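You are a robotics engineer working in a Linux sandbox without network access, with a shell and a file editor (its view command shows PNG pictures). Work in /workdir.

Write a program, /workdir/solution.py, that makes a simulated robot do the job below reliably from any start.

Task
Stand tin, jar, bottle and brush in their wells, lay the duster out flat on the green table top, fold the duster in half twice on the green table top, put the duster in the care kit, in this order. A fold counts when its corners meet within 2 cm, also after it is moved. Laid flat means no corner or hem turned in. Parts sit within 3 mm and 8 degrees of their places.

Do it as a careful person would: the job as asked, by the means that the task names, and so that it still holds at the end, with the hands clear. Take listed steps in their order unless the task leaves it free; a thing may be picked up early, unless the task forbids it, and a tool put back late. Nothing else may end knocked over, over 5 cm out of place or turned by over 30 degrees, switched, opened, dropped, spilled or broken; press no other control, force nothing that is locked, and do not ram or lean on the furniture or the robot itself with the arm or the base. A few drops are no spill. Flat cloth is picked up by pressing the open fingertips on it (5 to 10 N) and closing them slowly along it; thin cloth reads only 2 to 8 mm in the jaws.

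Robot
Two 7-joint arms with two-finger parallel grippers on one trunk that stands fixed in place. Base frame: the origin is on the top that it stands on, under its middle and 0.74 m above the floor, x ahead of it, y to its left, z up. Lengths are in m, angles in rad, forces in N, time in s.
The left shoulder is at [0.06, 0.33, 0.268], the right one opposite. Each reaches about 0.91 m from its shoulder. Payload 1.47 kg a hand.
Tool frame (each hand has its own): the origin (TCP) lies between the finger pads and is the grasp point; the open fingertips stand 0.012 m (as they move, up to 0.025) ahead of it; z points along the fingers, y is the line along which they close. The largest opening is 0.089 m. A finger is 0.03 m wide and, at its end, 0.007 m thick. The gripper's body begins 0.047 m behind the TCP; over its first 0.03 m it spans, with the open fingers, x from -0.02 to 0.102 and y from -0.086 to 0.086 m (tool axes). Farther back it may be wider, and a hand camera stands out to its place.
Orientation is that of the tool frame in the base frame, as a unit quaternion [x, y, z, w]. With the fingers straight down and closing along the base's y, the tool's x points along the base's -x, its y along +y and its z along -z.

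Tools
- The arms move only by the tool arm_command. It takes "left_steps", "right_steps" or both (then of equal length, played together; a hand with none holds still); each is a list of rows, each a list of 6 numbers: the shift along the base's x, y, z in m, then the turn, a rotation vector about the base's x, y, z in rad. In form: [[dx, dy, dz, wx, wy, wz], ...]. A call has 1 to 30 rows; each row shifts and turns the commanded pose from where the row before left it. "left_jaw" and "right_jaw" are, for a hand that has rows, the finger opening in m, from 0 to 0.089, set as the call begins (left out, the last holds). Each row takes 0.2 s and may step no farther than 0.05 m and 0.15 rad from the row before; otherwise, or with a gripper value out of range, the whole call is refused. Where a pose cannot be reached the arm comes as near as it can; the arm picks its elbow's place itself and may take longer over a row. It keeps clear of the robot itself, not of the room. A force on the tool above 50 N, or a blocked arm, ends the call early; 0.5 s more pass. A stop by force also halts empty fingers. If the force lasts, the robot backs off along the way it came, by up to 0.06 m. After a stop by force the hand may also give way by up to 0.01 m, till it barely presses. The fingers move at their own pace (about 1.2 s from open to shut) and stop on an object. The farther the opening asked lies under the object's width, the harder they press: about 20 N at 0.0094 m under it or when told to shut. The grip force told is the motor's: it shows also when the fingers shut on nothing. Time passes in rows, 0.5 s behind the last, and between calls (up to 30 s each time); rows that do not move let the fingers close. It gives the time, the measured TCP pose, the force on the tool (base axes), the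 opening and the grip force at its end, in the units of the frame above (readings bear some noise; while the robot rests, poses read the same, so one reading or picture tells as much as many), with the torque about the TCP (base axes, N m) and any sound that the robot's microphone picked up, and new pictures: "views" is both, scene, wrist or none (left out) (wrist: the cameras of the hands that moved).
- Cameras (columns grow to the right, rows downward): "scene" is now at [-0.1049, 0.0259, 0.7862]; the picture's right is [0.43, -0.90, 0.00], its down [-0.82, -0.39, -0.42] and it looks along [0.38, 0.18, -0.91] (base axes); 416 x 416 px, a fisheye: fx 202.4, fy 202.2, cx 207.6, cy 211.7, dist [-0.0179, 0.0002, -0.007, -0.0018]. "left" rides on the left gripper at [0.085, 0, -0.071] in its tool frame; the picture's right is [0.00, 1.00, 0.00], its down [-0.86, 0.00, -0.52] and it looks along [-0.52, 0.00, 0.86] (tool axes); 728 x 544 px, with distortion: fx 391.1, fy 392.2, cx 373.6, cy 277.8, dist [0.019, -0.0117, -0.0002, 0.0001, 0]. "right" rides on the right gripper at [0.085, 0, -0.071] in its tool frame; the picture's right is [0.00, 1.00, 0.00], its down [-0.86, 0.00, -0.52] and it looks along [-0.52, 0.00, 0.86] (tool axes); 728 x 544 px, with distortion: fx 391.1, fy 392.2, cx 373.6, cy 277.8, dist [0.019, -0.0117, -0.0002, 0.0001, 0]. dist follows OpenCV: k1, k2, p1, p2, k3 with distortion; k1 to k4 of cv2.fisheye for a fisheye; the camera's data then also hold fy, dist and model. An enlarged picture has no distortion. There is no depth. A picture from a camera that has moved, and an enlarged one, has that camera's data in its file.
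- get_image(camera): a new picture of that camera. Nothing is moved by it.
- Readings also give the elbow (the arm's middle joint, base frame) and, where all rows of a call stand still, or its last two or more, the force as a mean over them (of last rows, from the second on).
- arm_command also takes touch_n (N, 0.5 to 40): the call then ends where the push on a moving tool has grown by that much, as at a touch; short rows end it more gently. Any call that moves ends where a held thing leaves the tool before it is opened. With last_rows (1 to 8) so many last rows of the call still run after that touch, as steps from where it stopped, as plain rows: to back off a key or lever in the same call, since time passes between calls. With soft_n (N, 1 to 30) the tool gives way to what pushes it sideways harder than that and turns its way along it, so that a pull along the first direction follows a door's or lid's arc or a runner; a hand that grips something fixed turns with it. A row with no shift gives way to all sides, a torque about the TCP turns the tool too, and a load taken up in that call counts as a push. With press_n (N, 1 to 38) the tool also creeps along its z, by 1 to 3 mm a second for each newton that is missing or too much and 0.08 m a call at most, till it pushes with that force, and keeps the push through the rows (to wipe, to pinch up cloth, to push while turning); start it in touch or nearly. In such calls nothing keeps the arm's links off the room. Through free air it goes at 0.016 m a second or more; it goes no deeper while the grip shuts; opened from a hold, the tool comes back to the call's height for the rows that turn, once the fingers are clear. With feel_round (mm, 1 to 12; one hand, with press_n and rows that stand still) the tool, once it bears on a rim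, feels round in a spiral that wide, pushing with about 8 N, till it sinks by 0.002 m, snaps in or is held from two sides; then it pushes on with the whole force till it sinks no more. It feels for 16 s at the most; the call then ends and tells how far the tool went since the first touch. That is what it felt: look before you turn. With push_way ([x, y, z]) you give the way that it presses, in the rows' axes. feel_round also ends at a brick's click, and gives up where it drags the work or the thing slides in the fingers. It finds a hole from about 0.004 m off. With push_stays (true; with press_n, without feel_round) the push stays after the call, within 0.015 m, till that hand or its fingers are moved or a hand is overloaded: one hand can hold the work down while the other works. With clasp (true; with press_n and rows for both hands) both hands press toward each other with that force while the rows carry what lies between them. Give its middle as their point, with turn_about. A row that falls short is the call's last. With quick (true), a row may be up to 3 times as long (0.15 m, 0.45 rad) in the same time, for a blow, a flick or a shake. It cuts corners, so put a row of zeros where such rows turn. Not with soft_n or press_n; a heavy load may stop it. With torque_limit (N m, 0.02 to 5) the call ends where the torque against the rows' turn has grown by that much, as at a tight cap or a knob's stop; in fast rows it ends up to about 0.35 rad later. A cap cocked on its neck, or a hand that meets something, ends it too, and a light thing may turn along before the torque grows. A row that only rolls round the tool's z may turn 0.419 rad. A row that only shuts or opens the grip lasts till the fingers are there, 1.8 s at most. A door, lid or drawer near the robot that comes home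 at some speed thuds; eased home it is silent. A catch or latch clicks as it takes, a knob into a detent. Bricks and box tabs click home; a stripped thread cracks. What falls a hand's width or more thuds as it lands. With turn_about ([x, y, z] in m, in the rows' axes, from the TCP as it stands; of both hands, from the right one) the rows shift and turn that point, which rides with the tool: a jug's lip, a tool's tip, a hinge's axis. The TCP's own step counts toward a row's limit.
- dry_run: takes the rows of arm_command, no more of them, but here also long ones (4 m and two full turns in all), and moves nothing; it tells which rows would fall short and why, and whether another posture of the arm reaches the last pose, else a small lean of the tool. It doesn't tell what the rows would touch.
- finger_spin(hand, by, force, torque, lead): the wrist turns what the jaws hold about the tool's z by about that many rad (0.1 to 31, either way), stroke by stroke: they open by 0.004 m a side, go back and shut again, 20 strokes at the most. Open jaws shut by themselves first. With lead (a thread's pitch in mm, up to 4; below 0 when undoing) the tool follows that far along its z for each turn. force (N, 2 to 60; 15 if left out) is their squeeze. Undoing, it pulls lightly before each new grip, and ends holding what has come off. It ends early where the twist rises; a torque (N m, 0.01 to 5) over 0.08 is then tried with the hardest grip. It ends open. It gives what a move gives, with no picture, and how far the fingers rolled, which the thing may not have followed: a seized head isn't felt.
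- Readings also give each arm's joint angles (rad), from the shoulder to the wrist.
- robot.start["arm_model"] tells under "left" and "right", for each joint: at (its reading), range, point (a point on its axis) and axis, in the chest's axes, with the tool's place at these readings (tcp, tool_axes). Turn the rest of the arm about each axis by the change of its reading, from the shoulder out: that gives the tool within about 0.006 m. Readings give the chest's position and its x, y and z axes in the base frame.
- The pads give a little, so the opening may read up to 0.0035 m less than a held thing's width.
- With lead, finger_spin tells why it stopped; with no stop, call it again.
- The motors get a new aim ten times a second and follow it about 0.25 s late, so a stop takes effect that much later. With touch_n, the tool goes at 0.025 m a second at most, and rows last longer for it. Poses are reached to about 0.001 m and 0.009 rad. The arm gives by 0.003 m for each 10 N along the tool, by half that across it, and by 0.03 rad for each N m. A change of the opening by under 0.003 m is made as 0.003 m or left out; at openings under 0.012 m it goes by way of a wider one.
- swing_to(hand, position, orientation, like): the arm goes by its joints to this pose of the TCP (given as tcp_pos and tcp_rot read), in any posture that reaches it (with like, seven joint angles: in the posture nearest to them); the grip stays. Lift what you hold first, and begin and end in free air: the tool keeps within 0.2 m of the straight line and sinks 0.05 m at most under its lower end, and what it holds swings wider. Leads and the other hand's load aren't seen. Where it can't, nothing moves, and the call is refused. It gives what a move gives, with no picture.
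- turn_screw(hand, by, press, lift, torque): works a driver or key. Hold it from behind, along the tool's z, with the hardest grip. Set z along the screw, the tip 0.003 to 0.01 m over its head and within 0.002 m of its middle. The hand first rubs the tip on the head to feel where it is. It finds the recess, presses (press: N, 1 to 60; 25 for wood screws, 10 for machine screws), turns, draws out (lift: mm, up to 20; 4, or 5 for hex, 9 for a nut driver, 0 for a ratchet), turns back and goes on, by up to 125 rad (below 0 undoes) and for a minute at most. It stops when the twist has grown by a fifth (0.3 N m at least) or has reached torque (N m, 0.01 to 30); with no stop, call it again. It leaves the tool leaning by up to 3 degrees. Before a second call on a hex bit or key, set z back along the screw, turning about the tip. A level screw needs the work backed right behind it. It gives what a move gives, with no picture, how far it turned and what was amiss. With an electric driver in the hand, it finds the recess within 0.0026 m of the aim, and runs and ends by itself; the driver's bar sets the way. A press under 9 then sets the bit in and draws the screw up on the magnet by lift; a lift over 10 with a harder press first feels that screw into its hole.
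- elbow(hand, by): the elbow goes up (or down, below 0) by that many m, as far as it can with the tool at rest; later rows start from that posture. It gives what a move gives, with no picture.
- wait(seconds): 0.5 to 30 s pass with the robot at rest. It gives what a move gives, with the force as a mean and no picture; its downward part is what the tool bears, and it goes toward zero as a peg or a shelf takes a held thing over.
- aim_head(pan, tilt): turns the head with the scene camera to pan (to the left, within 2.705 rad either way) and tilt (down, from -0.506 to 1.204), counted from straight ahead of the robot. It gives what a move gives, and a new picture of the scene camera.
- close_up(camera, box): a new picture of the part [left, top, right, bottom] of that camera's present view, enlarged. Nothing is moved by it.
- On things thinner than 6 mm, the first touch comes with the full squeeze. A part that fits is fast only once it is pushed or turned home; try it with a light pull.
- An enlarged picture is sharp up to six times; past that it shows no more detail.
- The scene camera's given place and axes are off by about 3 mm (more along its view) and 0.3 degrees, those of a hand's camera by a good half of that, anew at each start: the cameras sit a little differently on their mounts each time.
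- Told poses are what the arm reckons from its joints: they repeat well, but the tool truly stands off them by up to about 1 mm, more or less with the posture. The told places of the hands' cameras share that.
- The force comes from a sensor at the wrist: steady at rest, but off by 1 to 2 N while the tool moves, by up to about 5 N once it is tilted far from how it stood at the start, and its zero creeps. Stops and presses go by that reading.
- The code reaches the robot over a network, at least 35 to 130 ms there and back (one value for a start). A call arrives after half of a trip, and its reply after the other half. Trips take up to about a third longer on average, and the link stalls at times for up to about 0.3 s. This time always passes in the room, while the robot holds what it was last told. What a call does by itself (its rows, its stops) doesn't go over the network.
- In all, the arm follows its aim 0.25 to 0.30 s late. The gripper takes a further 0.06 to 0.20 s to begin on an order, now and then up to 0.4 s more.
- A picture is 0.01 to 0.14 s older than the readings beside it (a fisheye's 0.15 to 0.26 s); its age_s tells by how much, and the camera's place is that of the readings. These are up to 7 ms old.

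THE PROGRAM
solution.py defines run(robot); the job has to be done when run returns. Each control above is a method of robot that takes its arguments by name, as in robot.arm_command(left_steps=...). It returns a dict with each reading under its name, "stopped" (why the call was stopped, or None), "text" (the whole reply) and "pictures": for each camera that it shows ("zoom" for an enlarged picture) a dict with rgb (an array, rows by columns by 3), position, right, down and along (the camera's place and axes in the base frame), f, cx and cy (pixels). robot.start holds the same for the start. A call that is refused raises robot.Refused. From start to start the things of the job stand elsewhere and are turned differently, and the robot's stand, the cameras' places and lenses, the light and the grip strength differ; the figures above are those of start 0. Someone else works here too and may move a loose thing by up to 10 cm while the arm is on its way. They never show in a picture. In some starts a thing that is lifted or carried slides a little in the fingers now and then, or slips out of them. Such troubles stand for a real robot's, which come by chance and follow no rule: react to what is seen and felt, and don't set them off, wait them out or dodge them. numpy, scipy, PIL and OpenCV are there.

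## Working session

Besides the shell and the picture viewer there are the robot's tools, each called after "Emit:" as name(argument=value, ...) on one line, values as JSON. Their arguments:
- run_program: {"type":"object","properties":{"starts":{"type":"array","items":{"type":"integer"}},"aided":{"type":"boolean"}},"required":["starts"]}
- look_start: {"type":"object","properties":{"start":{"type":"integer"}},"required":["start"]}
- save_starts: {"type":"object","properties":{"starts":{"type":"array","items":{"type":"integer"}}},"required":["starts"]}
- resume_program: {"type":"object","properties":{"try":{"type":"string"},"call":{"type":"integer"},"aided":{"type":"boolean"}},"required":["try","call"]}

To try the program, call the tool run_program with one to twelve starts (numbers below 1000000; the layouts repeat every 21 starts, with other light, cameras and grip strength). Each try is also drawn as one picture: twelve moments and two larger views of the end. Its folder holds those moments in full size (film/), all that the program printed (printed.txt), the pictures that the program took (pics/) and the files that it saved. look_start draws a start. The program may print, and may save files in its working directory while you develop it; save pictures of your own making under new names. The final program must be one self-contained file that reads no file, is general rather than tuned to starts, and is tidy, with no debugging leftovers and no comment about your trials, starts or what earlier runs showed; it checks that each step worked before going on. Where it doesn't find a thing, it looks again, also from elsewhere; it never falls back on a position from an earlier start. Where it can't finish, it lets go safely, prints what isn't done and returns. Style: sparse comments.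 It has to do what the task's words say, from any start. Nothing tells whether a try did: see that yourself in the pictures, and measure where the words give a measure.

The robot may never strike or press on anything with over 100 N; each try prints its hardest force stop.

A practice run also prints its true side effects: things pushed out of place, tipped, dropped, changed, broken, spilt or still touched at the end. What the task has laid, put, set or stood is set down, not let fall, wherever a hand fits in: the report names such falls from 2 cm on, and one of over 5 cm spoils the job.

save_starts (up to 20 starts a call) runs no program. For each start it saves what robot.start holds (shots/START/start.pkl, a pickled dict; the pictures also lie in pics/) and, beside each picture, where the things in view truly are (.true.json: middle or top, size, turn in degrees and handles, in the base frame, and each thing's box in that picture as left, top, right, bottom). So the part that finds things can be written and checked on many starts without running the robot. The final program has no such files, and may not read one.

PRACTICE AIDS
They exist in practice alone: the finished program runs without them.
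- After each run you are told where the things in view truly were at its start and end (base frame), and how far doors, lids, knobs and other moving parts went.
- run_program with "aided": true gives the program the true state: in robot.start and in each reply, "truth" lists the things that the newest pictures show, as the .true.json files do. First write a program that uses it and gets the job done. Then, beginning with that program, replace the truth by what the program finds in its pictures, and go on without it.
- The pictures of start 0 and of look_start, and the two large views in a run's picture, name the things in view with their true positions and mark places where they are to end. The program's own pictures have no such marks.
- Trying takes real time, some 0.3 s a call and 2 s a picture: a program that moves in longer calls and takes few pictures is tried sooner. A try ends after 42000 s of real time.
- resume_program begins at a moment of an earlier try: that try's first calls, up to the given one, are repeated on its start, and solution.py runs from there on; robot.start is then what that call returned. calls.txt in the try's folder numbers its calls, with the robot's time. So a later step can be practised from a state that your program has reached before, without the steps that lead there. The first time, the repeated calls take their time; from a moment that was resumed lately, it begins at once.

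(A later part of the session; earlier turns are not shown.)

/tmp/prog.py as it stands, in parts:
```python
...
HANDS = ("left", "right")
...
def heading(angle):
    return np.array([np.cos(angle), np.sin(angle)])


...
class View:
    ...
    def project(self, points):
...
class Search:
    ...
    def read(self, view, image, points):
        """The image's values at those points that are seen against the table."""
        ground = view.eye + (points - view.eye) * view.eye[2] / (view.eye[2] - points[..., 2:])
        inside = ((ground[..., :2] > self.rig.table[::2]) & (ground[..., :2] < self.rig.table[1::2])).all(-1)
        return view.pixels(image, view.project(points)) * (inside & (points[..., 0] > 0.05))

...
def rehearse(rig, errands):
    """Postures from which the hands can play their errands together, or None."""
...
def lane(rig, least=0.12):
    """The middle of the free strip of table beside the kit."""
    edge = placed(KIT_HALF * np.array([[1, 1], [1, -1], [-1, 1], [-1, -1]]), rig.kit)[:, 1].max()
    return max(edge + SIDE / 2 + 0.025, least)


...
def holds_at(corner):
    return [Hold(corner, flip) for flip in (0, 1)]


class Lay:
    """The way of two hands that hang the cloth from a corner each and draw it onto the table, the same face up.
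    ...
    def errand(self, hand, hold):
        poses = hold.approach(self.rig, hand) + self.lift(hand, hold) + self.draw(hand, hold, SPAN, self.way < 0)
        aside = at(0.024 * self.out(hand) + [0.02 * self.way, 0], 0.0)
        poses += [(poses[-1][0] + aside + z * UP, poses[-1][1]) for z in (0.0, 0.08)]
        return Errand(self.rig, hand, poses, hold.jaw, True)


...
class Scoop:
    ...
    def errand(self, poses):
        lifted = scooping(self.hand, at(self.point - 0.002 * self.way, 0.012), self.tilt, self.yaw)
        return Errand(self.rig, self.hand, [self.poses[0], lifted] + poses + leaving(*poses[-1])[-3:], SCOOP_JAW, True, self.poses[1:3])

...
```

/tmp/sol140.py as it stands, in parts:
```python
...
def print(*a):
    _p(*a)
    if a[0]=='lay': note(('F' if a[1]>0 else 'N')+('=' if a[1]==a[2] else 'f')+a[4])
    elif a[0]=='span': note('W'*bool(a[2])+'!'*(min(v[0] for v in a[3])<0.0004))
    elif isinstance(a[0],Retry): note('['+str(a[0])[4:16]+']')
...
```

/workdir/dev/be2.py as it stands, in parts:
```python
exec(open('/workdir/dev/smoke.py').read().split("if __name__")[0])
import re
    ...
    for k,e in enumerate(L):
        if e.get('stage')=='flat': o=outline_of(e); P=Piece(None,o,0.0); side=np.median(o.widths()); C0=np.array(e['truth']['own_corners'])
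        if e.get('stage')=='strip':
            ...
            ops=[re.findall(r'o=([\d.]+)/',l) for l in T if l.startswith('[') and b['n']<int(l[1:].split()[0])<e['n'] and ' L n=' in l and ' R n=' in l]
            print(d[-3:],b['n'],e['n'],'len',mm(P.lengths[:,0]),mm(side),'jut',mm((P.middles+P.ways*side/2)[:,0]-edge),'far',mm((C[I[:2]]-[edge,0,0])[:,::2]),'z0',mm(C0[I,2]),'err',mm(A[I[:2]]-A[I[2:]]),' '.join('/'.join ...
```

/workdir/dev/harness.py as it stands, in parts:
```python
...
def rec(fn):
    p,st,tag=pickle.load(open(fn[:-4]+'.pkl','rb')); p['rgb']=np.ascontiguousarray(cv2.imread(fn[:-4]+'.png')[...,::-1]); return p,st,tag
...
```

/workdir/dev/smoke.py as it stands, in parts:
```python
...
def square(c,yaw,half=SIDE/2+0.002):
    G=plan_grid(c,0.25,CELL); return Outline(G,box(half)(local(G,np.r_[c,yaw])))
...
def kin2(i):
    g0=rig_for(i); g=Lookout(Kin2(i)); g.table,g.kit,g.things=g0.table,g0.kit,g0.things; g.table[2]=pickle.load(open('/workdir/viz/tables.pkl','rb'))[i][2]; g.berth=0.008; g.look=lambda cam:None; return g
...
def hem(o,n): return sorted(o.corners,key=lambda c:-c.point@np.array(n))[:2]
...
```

View /workdir/viz/m.png

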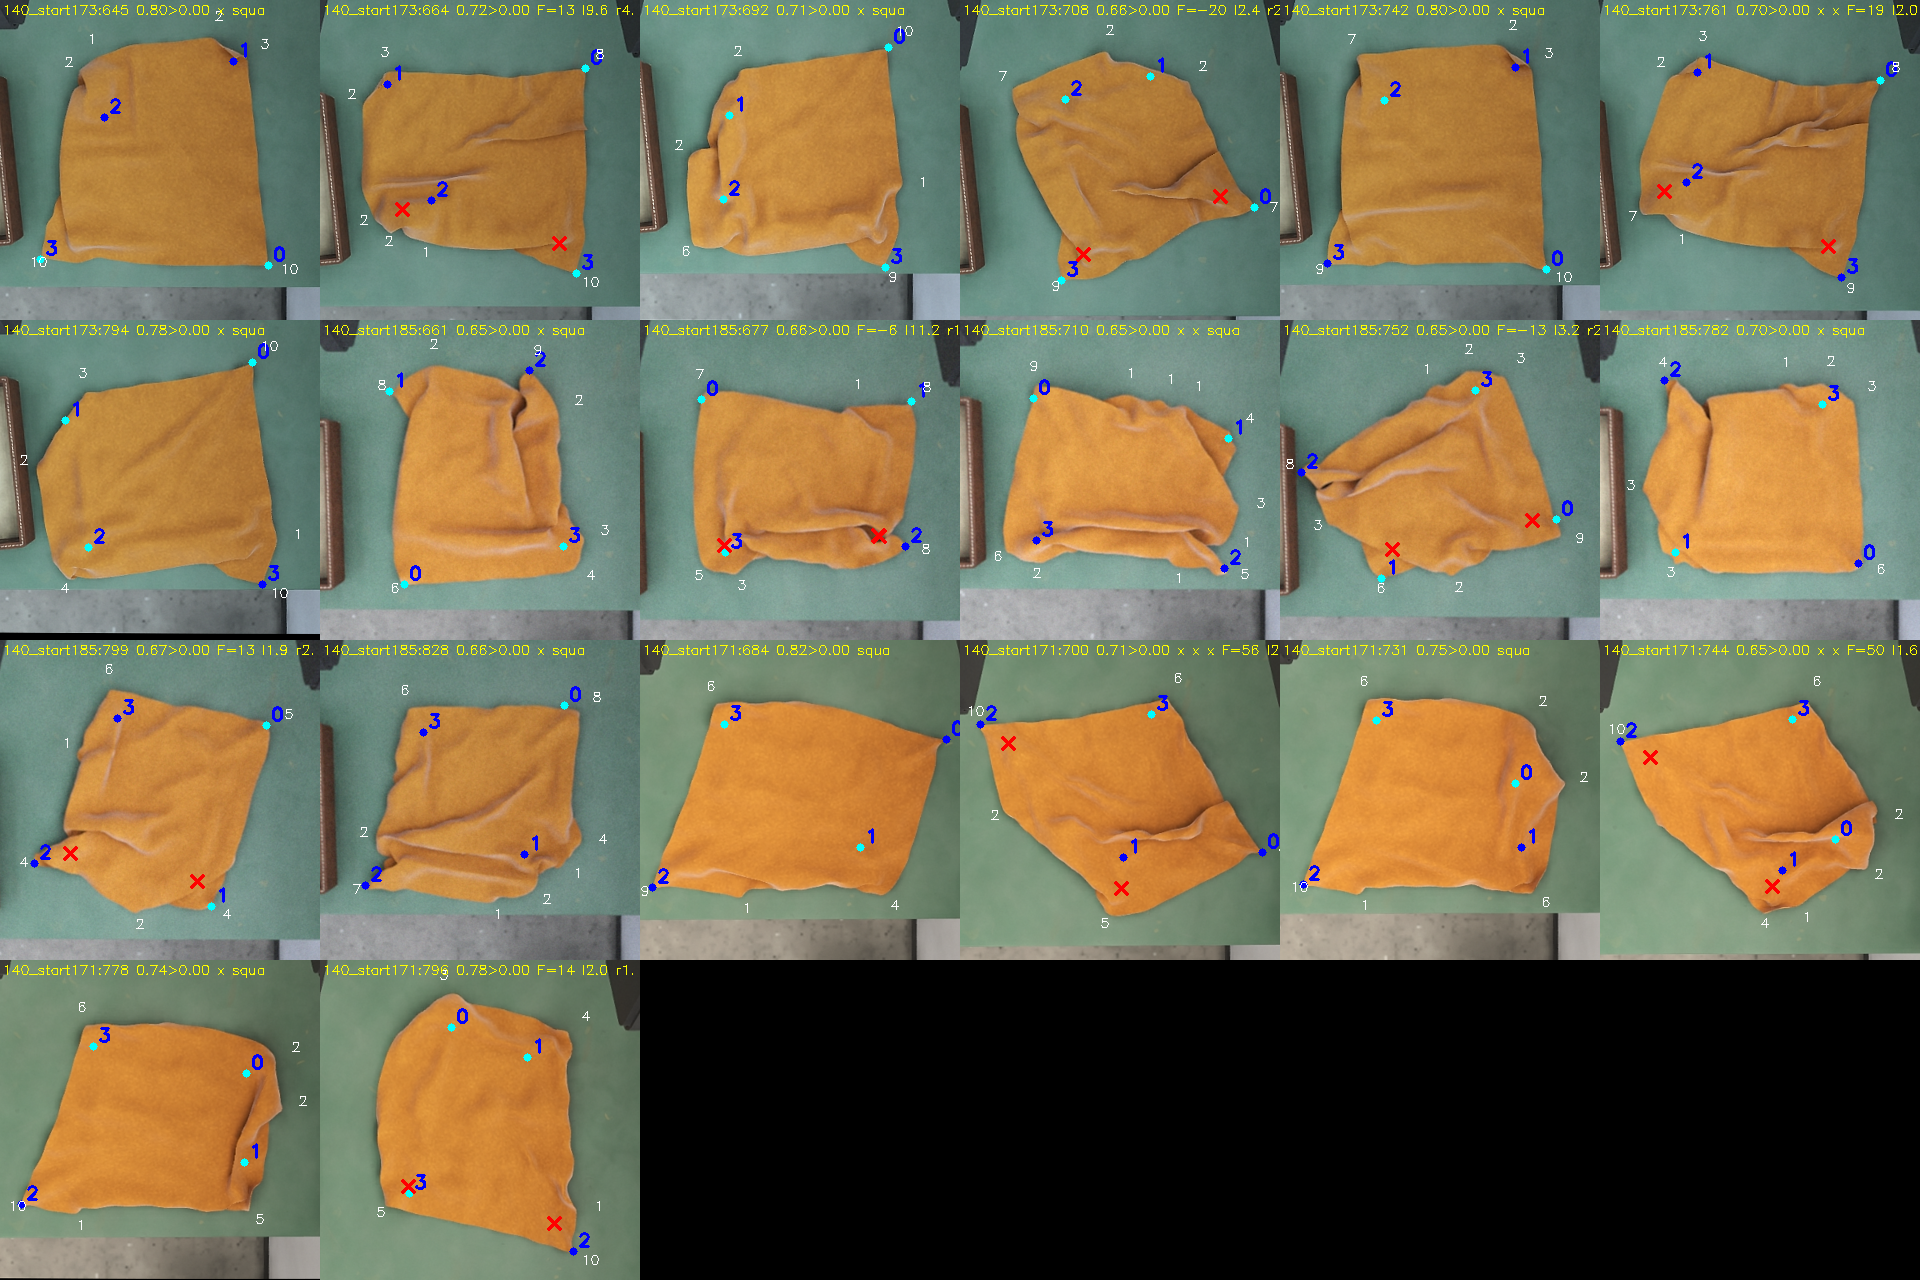

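```bash
cd /workdir && python - <<'E'
exec(open('/workdir/dev/smoke.py').read().split("if __name__")[0])
T=[]
for f in sorted(glob.glob('runs/140_*/rec/*_zoom.png')):
    p,st,tag=harness.rec(f)
    if tag!='cloth': continue
    t=[t for t in st['truth'] if t['name']=='duster']
    if not t: continue
    C=np.array(t[0]['own_corners']); im=p['rgb'][...,::-1].copy(); v=View(p,np.zeros(6))
    for u in v.project(C): cv2.circle(im,tuple(u.round().astype(int).tolist()),4,(255,0,0),-1)
    im=cv2.resize(im,(460,345)); cv2.putText(im,f'{f[14:17]} {f[22:-9]} {cdist(C[:,:2],C[:,:2]).max()*1000:.0f}/{cdist(C,C).max()*1000:.0f}',(3,16),0,0.6,(0,255,255),2); T.append(im)
T+=[T[0]*0]*(-len(T)%4); cv2.imwrite('viz/m.png',np.vstack([np.hstack(T[i:i+4]) for i in range(0,len(T),4)]))
E
cat > dev/k11.py <<'E'
exec(open('/workdir/dev/smoke.py').read().split("if __name__")[0])
for i in map(int,sys.argv[1:]):
  g=kin2(i); print(i,'edge',round(g.edge,3),'lane',round(lane(g),3))
  for end in (0.265,0.2):
    row=''
    for dx,dy in ((0.165,0.01),(0.1,0.01),(0.165,0.04)):
      for yaw in (-1.57,-1.2,-0.8,-0.4,0,0.4,0.8,1.2,1.57):
        o=square([g.edge-dx,lane(g)+dy],yaw,0.135); pair=tuple(hem(o,-heading(yaw))); ok=False
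        for corners in [dict(zip(HANDS,pair[::k])) for k in (1,-1)]:
            lay=Lay(g,corners,0.085)
            if lay.way>0: continue
            lay.end=g.table[1]-end; O=[[lay.errand(h,x) for x in holds_at(corners[h])] for h in HANDS]
            ok=any(rehearse(g,list(es)) for es in itertools.product(*O))
        row+='#' if ok else 'l' if not any(e.postures for e in O[0]) else 'r' if not any(e.postures for e in O[1]) else '.'
      row+='  '
    print('  ',end,row,flush=True)
E
(timeout 300 python dev/k11.py 1 5 8 3 > /tmp/o1 2>&1 & timeout 300 python dev/k11.py 17 19 7 0 > /tmp/o2 2>&1; wait); cat /tmp/o1 /tmp/o2; sed -i "s/'err',mm(A\[I\[:2\]\]-A\[I\[2:\]\]),/'err',mm(A[I[:2]]-A[I[2:]]),'nearmove',mm(A[I[2:]]-C[I[2:]]),/" dev/be2.py; python dev/be2.py 140 | sed 's/.*err/err/' | cut -c1-80
```

```text
1 edge 0.549 lane 0.132
   0.265 .l.#l..#l  ..l#ll.ll  ..ll#ll.l  
   0.2 ..###.##.  ..######.  ...##....  
5 edge 0.599 lane 0.18
   0.265 ...llllll  ..##lllll  ....lllll  
   0.2 ...#####.  ..######.  ...####..  
8 edge 0.549 lane 0.18
   0.265 lllllllll  ..lllllll  lllllllll  
   0.2 ...#l..l#  ...##ll#.  ...l#l..l  
3 edge 0.599 lane 0.12
   0.265 ..######l  ..###ll..  ..####l#.  
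   0.2 ..######.  ..######.  ..######.  
17 edge 0.564 lane 0.12
   0.265 ..#llllll  ..###lll.  ..##llll.  
   0.2 ..######l  ..######.  ..###.##.  
19 edge 0.554 lane 0.217
   0.265 lllllllll  ..lllllll  lllllllll  
   0.2 ...llllll  ...#lllll  ...llllll  
7 edge 0.599 lane 0.121
   0.265 ..#####..  ..###lll.  ..####l#.  
   0.2 ..#####..  ..######.  ..######.  
0 edge 0.594 lane 0.12
   0.265 ..###l##l  ..#####..  ..##l#l#.  
   0.2 ..######.  ..######.  ..######.  
err [[23,5,2],[-6,-2,5]] nearmove [[-3,-1,0],[-4,-1,0]] 1.6/1.6 1.6/1.6 1.6/1.6
err [[33,-45,0],[99,10,17]] nearmove [[-26,9,0],[25,3,0]] 1.6/0.8 1.6/0.0 1.6/0.
err [[3,1,1],[6,-4,-5]] nearmove [[-7,7,-10],[-14,0,1]] 1.5/1.5 1.5/1.5 1.5/1.5
err [[0,7,6],[11,4,7]] nearmove [[1,0,0],[-9,-1,-1]] 1.6/1.6 1.6/1.6 1.6/1.6
err [[-1,1,1],[7,-1,2]] nearmove [[-3,0,0],[-8,1,1]] 1.6/1.6 1.6/1.6 1.6/1.6
err [[-1,-7,15],[0,-2,2]] nearmove [[-4,1,0],[-3,0,0]] 1.6/1.6 1.6/1.6 1.6/1.6
err [[-14,-2,-3],[25,-3,16]] nearmove [[5,-1,-2],[-16,1,0]] 1.7/2.1 1.7/2.1 1.7/
err [[8,8,7],[11,10,13]] nearmove [[-6,1,-3],[-1,-1,0]] 1.7/1.7 1.7/1.7 1.7/1.7
err [[-1,-6,3],[18,1,10]] nearmove [[-2,7,0],[-8,-1,0]] 1.5/1.5 1.5/1.5 1.5/1.5
err [[44,-29,-2],[91,-1,8]] nearmove [[-40,1,-2],[21,5,0]] 1.6/1.6 1.6/0.0 1.6/0
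err [[12,-1,3],[0,3,1]] nearmove [[-10,1,2],[-1,-1,0]] 1.6/1.6 1.6/1.6 1.6/1.6
err [[9,-1,6],[3,-6,3]] nearmove [[-18,3,-6],[-6,-7,-11]] 1.5/1.5 1.5/1.5 1.5/1.
```

View /workdir/viz/m.png

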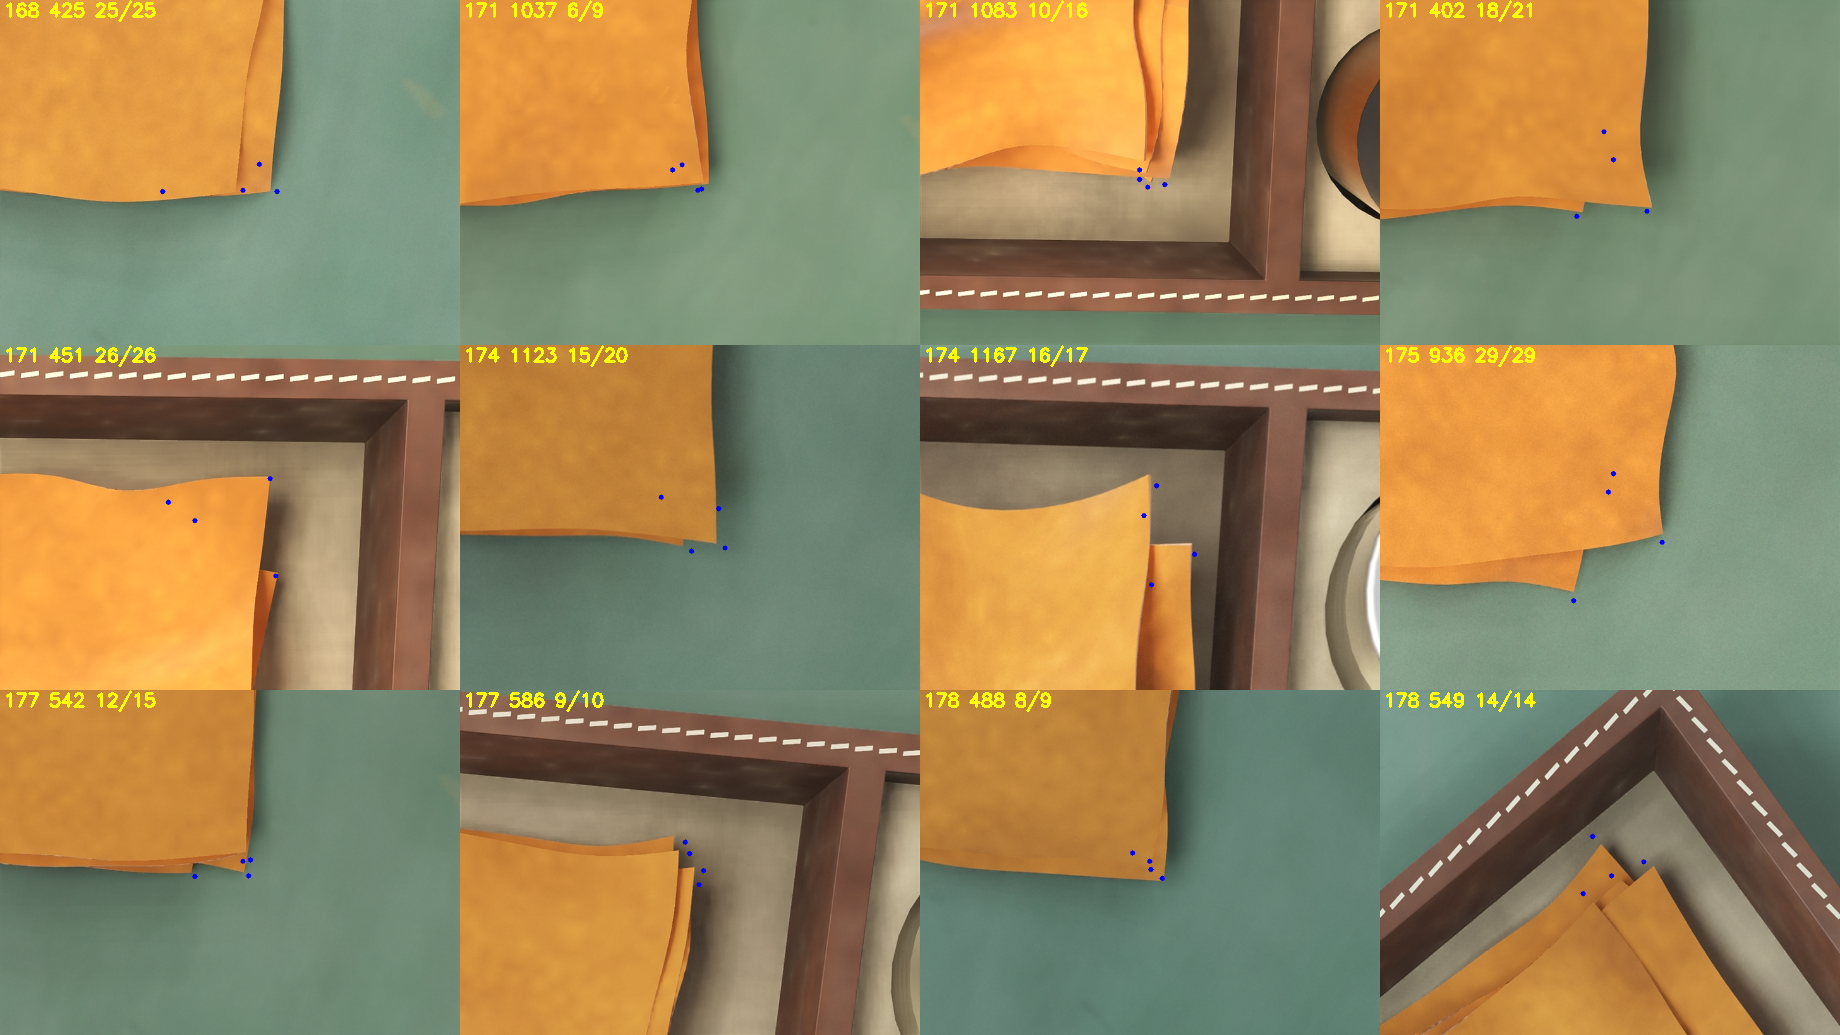

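```bash
cd /workdir && wc -l src/*.py && cat src/10_head.py src/20_arm.py
```

```text
   113 src/10_head.py
   143 src/20_arm.py
   284 src/30_rig.py
   175 src/40_view.py
   156 src/45_models.py
   156 src/50_lookout.py
    86 src/55_toppled.py
   366 src/60_items.py
   157 src/65_outline.py
   276 src/70_hands.py
   298 src/80_flatten.py
   260 src/85_fold.py
    27 src/90_run.py
  2497 total
"""Pack a leather care kit: four things into their wells, then the duster laid flat, folded twice and put in."""
import contextlib
import copy
import functools
import itertools

import cv2
import numpy as np
from scipy import ndimage
from scipy.optimize import least_squares
from scipy.spatial.distance import cdist
from scipy.spatial.transform import Rotation

HANDS = ("left", "right")
UP = np.array([0.0, 0.0, 1.0])
STILL = [0.0] * 6


class Retry(Exception):
    """A step went wrong in a way that a new look may mend."""


class Refusal(Retry):
    """The robot refused a call, and nothing moved."""


class GiveUp(Exception):
    """The job cannot be finished."""


def other(hand):
    return "right" if hand == "left" else "left"


def wrap(angle):
    return (angle + np.pi) % (2 * np.pi) - np.pi


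def norm(v):
    return float(np.linalg.norm(v))


def unit(v):
    return np.asarray(v, float) / (np.linalg.norm(v, axis=-1, keepdims=True) + 1e-12)


def heading(angle):
    return np.array([np.cos(angle), np.sin(angle)])


def angle_of(v):
    return float(np.arctan2(v[1], v[0]))


def perp(v):
    v = np.asarray(v)
    return np.stack([-v[..., 1], v[..., 0]], -1)


def cross2(a, b):
    return a[..., 0] * b[..., 1] - a[..., 1] * b[..., 0]


def at(xy, z):
    xy = np.asarray(xy, float)[..., :2]
    return np.concatenate([xy, np.broadcast_to(z, xy.shape[:-1])[..., None]], -1)


def turned(rotvec):
    return cv2.Rodrigues(np.asarray(rotvec, float))[0]


def rotvec_of(R):
    return Rotation.from_matrix(R).as_rotvec()


def placed(points, pose):
    """Points of a thing's own frame, for the thing at pose (x, y, yaw)."""
    points = np.array(points, float)
    points[..., :2] = points[..., :1] * heading(pose[2]) + points[..., 1:2] * perp(heading(pose[2])) + pose[:2]
    return points


def local(points, pose):
    d = np.asarray(points, float)[..., :2] - pose[:2]
    return np.stack([d @ heading(pose[2]), d @ perp(heading(pose[2]))], -1)


def down(yaw, pitch=0.0):
    """Fingers down, the camera's side toward yaw; pitch tips the fingers toward that side."""
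    return turned(yaw * UP) @ turned([0, -pitch, 0]) @ np.diag([1.0, -1.0, -1.0])


def upright(xy, yaw=0.0, z=0.0):
    return at(xy, z), turned(yaw * UP)


def lean(R):
    return float(np.arccos(np.clip(abs(R[2, 2]), 0, 1)))


def compose(a, b):
    return a[0] + a[1] @ b[0], a[1] @ b[1]


def inverse(a):
    return -a[1].T @ a[0], a[1].T


def tip_length(opening):
    return np.sqrt(0.055 ** 2 - (opening / 2 - 0.009) ** 2) - 0.03


# ---------------------------------------------------------------- arms and clearance

def beads(*bars):
    """Spheres (x, y, z, radius) along bars given as (start, end, radius, count)."""
    return np.vstack([np.c_[np.linspace(a, b, n), np.full(n, r)] for a, b, r, n in bars])


def hand_spheres(p, R, opening):
    w, tip = opening / 2, tip_length(opening)
    bars = [((0.05, 0, -0.12), (0.075, 0, -0.1), 0.012, 2), ((0.086, 0, -0.066), (0.097, 0, -0.087), 0.021, 2),
            ((0, -0.02, -0.105), (0, 0.02, -0.105), 0.04, 2), ((-0.045, 0, -0.091), (-0.045, 0, -0.115), 0.02, 2),
            ((0, 0.046, -0.18), (0, 0.046, -0.18), 0.015, 1)]
    for s in (-1, 1):
        bars += [((-0.011, s * (w + 0.003), tip - 0.004), (0.011, s * (w + 0.003), tip - 0.004), 0.004, 4),
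                 ((-0.008, s * (w + 0.006), tip - 0.02), (0.008, s * (w + 0.006), tip - 0.02), 0.008, 2),
                 ((0, s * (w + 0.012), tip - 0.04), (0, s * (w + 0.024), tip - 0.064), 0.015, 3),
                 ((0, s * (w / 2 + 0.044), -0.068), (0, s * 0.045, -0.09), 0.018, 2)]
    s = beads(*bars)
    s[:, :3] = s[:, :3] @ R.T + p
    return s


TRUNK = beads(((0, 0, 0.03), (0, 0, 0.09), 0.05, 3), ((0.04, 0, 0.12), (0.04, 0, 0.12), 0.035, 1),
              ((-0.005, 0, 0.13), (-0.11, 0, 0.76), 0.028, 18))
NOBODY, ARM_BEADS = np.zeros((0, 4)), 30
LENS = np.array([0.085, 0.0, -0.071])


def gap(a, b):
    return float((cdist(a[:, :3], b[:, :3]) - a[:, 3:] - b[:, 3]).min()) if len(a) and len(b) else 1.0


class Arm:
    def __init__(self, model, chest):
        self.q0, self.limits = np.array(model["at"]), np.array(model["range"])
        self.points, self.axes = np.array(model["point"]) + chest, unit(model["axis"])
        self.tcp = np.array(model["tcp"]) + chest
        self.tool = Rotation.from_matrix(np.array(model["tool_axes"]).T).as_matrix()
        self.shoulder = self.points[1]
        self.side = np.sign(self.shoulder[1])

    def fk(self, q):
        R, t, P, A = np.eye(3), np.zeros(3), np.empty((7, 3)), np.empty((7, 3))
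        for i in range(7):
            P[i], A[i] = R @ self.points[i] + t, R @ self.axes[i]
            R = R @ turned(self.axes[i] * (q[i] - self.q0[i]))
            t = P[i] - R @ self.points[i]
        return R @ self.tcp + t, R @ self.tool, P, A

    def bearing(self, p):
        return angle_of(np.asarray(p)[:2] - self.shoulder[:2])

    def reach(self, p):
        return norm(np.asarray(p)[:2] - self.shoulder[:2])

    def converge(self, q, p, R, swivel=None, rounds=6):
        """Least joint motion from q to the pose; with swivel, the elbow leans that far toward the trunk."""
        for _ in range(rounds):
            p0, R0, P, A = self.fk(q)
            J = np.vstack([np.cross(A, p0 - P).T, 0.3 * A.T])
            e = np.r_[p - p0, 0.3 * cv2.Rodrigues(R @ R0.T)[0].ravel()]
            if swivel is not None:
                ahead = unit(P[5] - P[1])
                normal = turned(self.side * swivel * ahead) @ unit(np.cross(UP, ahead))
                J = np.vstack([J, 0.3 * (np.cross(A, P[3] - P) @ normal) * (np.arange(7) < 3)])
                e = np.r_[e, -0.2 * normal @ (P[3] - P[1])]
            if norm(e) < 3e-4:
                return q
            dq = J.T @ np.linalg.solve(J @ J.T + 1e-5 * np.eye(len(e)), e)
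            q = q + dq * min(1.0, 0.4 / np.abs(dq).max())
        return None

    def posture(self, p, R, swivel):
        """Elbow-up joint angles for a pose, or None."""
        wrist = p - 0.247 * R[:, 2]
        far = np.clip(self.reach(wrist) / 0.65, 0, 1)
        q = np.array([-self.side * self.bearing(wrist), 1.6 * far ** 2 - 0.7, 0.0, 2.9 - 1.7 * far, 0.0, 1.0, 0.0])
        q[6] = rotvec_of(self.fk(q)[1].T @ R)[2] * np.sign(self.axes[6] @ self.tool[:, 2])
        q = self.converge(q, p, R, swivel, 30)
        if q is None:
            return None
        q = np.r_[wrap(q[:3]), q[3], wrap(q[4]), q[5], wrap(q[6])]
        flipped = np.r_[wrap(q[0] + np.pi), -q[1], wrap(q[2] + np.pi), q[3:]]
        return min((q, flipped), key=lambda v: abs(v[0]) + abs(v[2]))

    def swivel(self, q):
        P = self.fk(q)[2]
        ahead = unit(P[5] - P[1])
        aside = unit(np.cross(UP, ahead))
        return self.side * np.arctan2((P[1] - P[3]) @ aside, (P[3] - P[1]) @ np.cross(ahead, aside))

    def tucked(self, q):
        """The left elbow can swing out to the wall or in to the trunk: a posture nearer the middle, or None."""
        swivel = self.swivel(q) if self.side > 0 else 0.0
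        if abs(q[1]) < 0.4 and swivel > (0.15 if q[3] < 2.85 else 0.35):
            return self.converge(q, *self.fk(q)[:2], swivel + 0.2 + 0.7 * (0.4 - abs(q[1])), 20)
        if swivel > 0.7 and gap(self.spheres(q, 0.0)[0][5:], TRUNK) < 0.052:
            return self.converge(q, *self.fk(q)[:2], swivel - 0.18, 20)

    def advance(self, q, p, R):
        tucked = self.tucked(q)
        return self.converge(q if tucked is None else tucked, p, R)

    def slack(self, q):
        return float(min((q - self.limits[:, 0]).min(), (self.limits[:, 1] - q).min(), q[3] - 0.5, 3.13 - q[3]))

    def spheres(self, q, opening):
        """Spheres of the upper arm, of the forearm and of the hand."""
        p, R, P, A = self.fk(q)
        S, E, W = P[1], P[3], P[5]
        up, fore = unit(P[2] - S), A[4] * np.sign(A[4] @ (W - E))
        s, e, w, bend = -0.095 * self.side * A[1], 0.095 * self.side * A[3], 0.046 * self.side * A[5], W - 0.26 * fore
        upper = beads((at(S, 0.04), S, 0.048, 6), (S + s, S + s + 0.11 * up, 0.046, 3),
                      (S + 0.13 * up, E, 0.048, 4), (E + e / 2, E + e, 0.046, 2))
        lower = beads((bend + e, bend, 0.045, 3), (W - 0.2 * fore, W, 0.044, 5), (W - 0.08 * fore + 0.6 * w, W + w, 0.04, 2),
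                      (W - w / 2, W - w / 2, 0.04, 1), (P[6] - 0.09 * R[:, 2], P[6] + 0.02 * R[:, 2], 0.041, 4))
        return upper, lower, hand_spheres(p, R, opening)


def line(start, *stops, step=0.04, turn=0.13, long_way=False, least=1):
    """Poses along straight legs, without the start; long_way turns the other way about the vertical."""
    poses, (p0, R0) = [], start
    for p, R in stops:
        yaw = wrap(angle_of(R[:, 1]) - angle_of(R0[:, 1]))
        if long_way and abs(yaw) > 0.5:
            yaw -= 2 * np.pi * np.sign(yaw)
        rest = rotvec_of(turned(-yaw * UP) @ R @ R0.T)
        n = int(max(least, np.ceil(norm(p - p0) / step), np.ceil((np.hypot(yaw, norm(rest)) + abs(rest[2])) / turn)))
        poses += [(p0 + (p - p0) * t, turned(yaw * t * UP) @ turned(rest * t) @ R0) for t in np.arange(1, n + 1) / n]
        p0, R0 = p, R
    return poses


def together(start, *stops, **pace):
    """Paths of equal length for the hands of these {hand: pose} stops."""
    paths = {hand: [] for hand in start}
    for a, b in zip((start,) + stops, stops):
        count = max(len(line(a[hand], b[hand], **pace)) for hand in start)
        for hand in start:
            paths[hand] += line(a[hand], b[hand], least=count, **pace)
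    return paths
```

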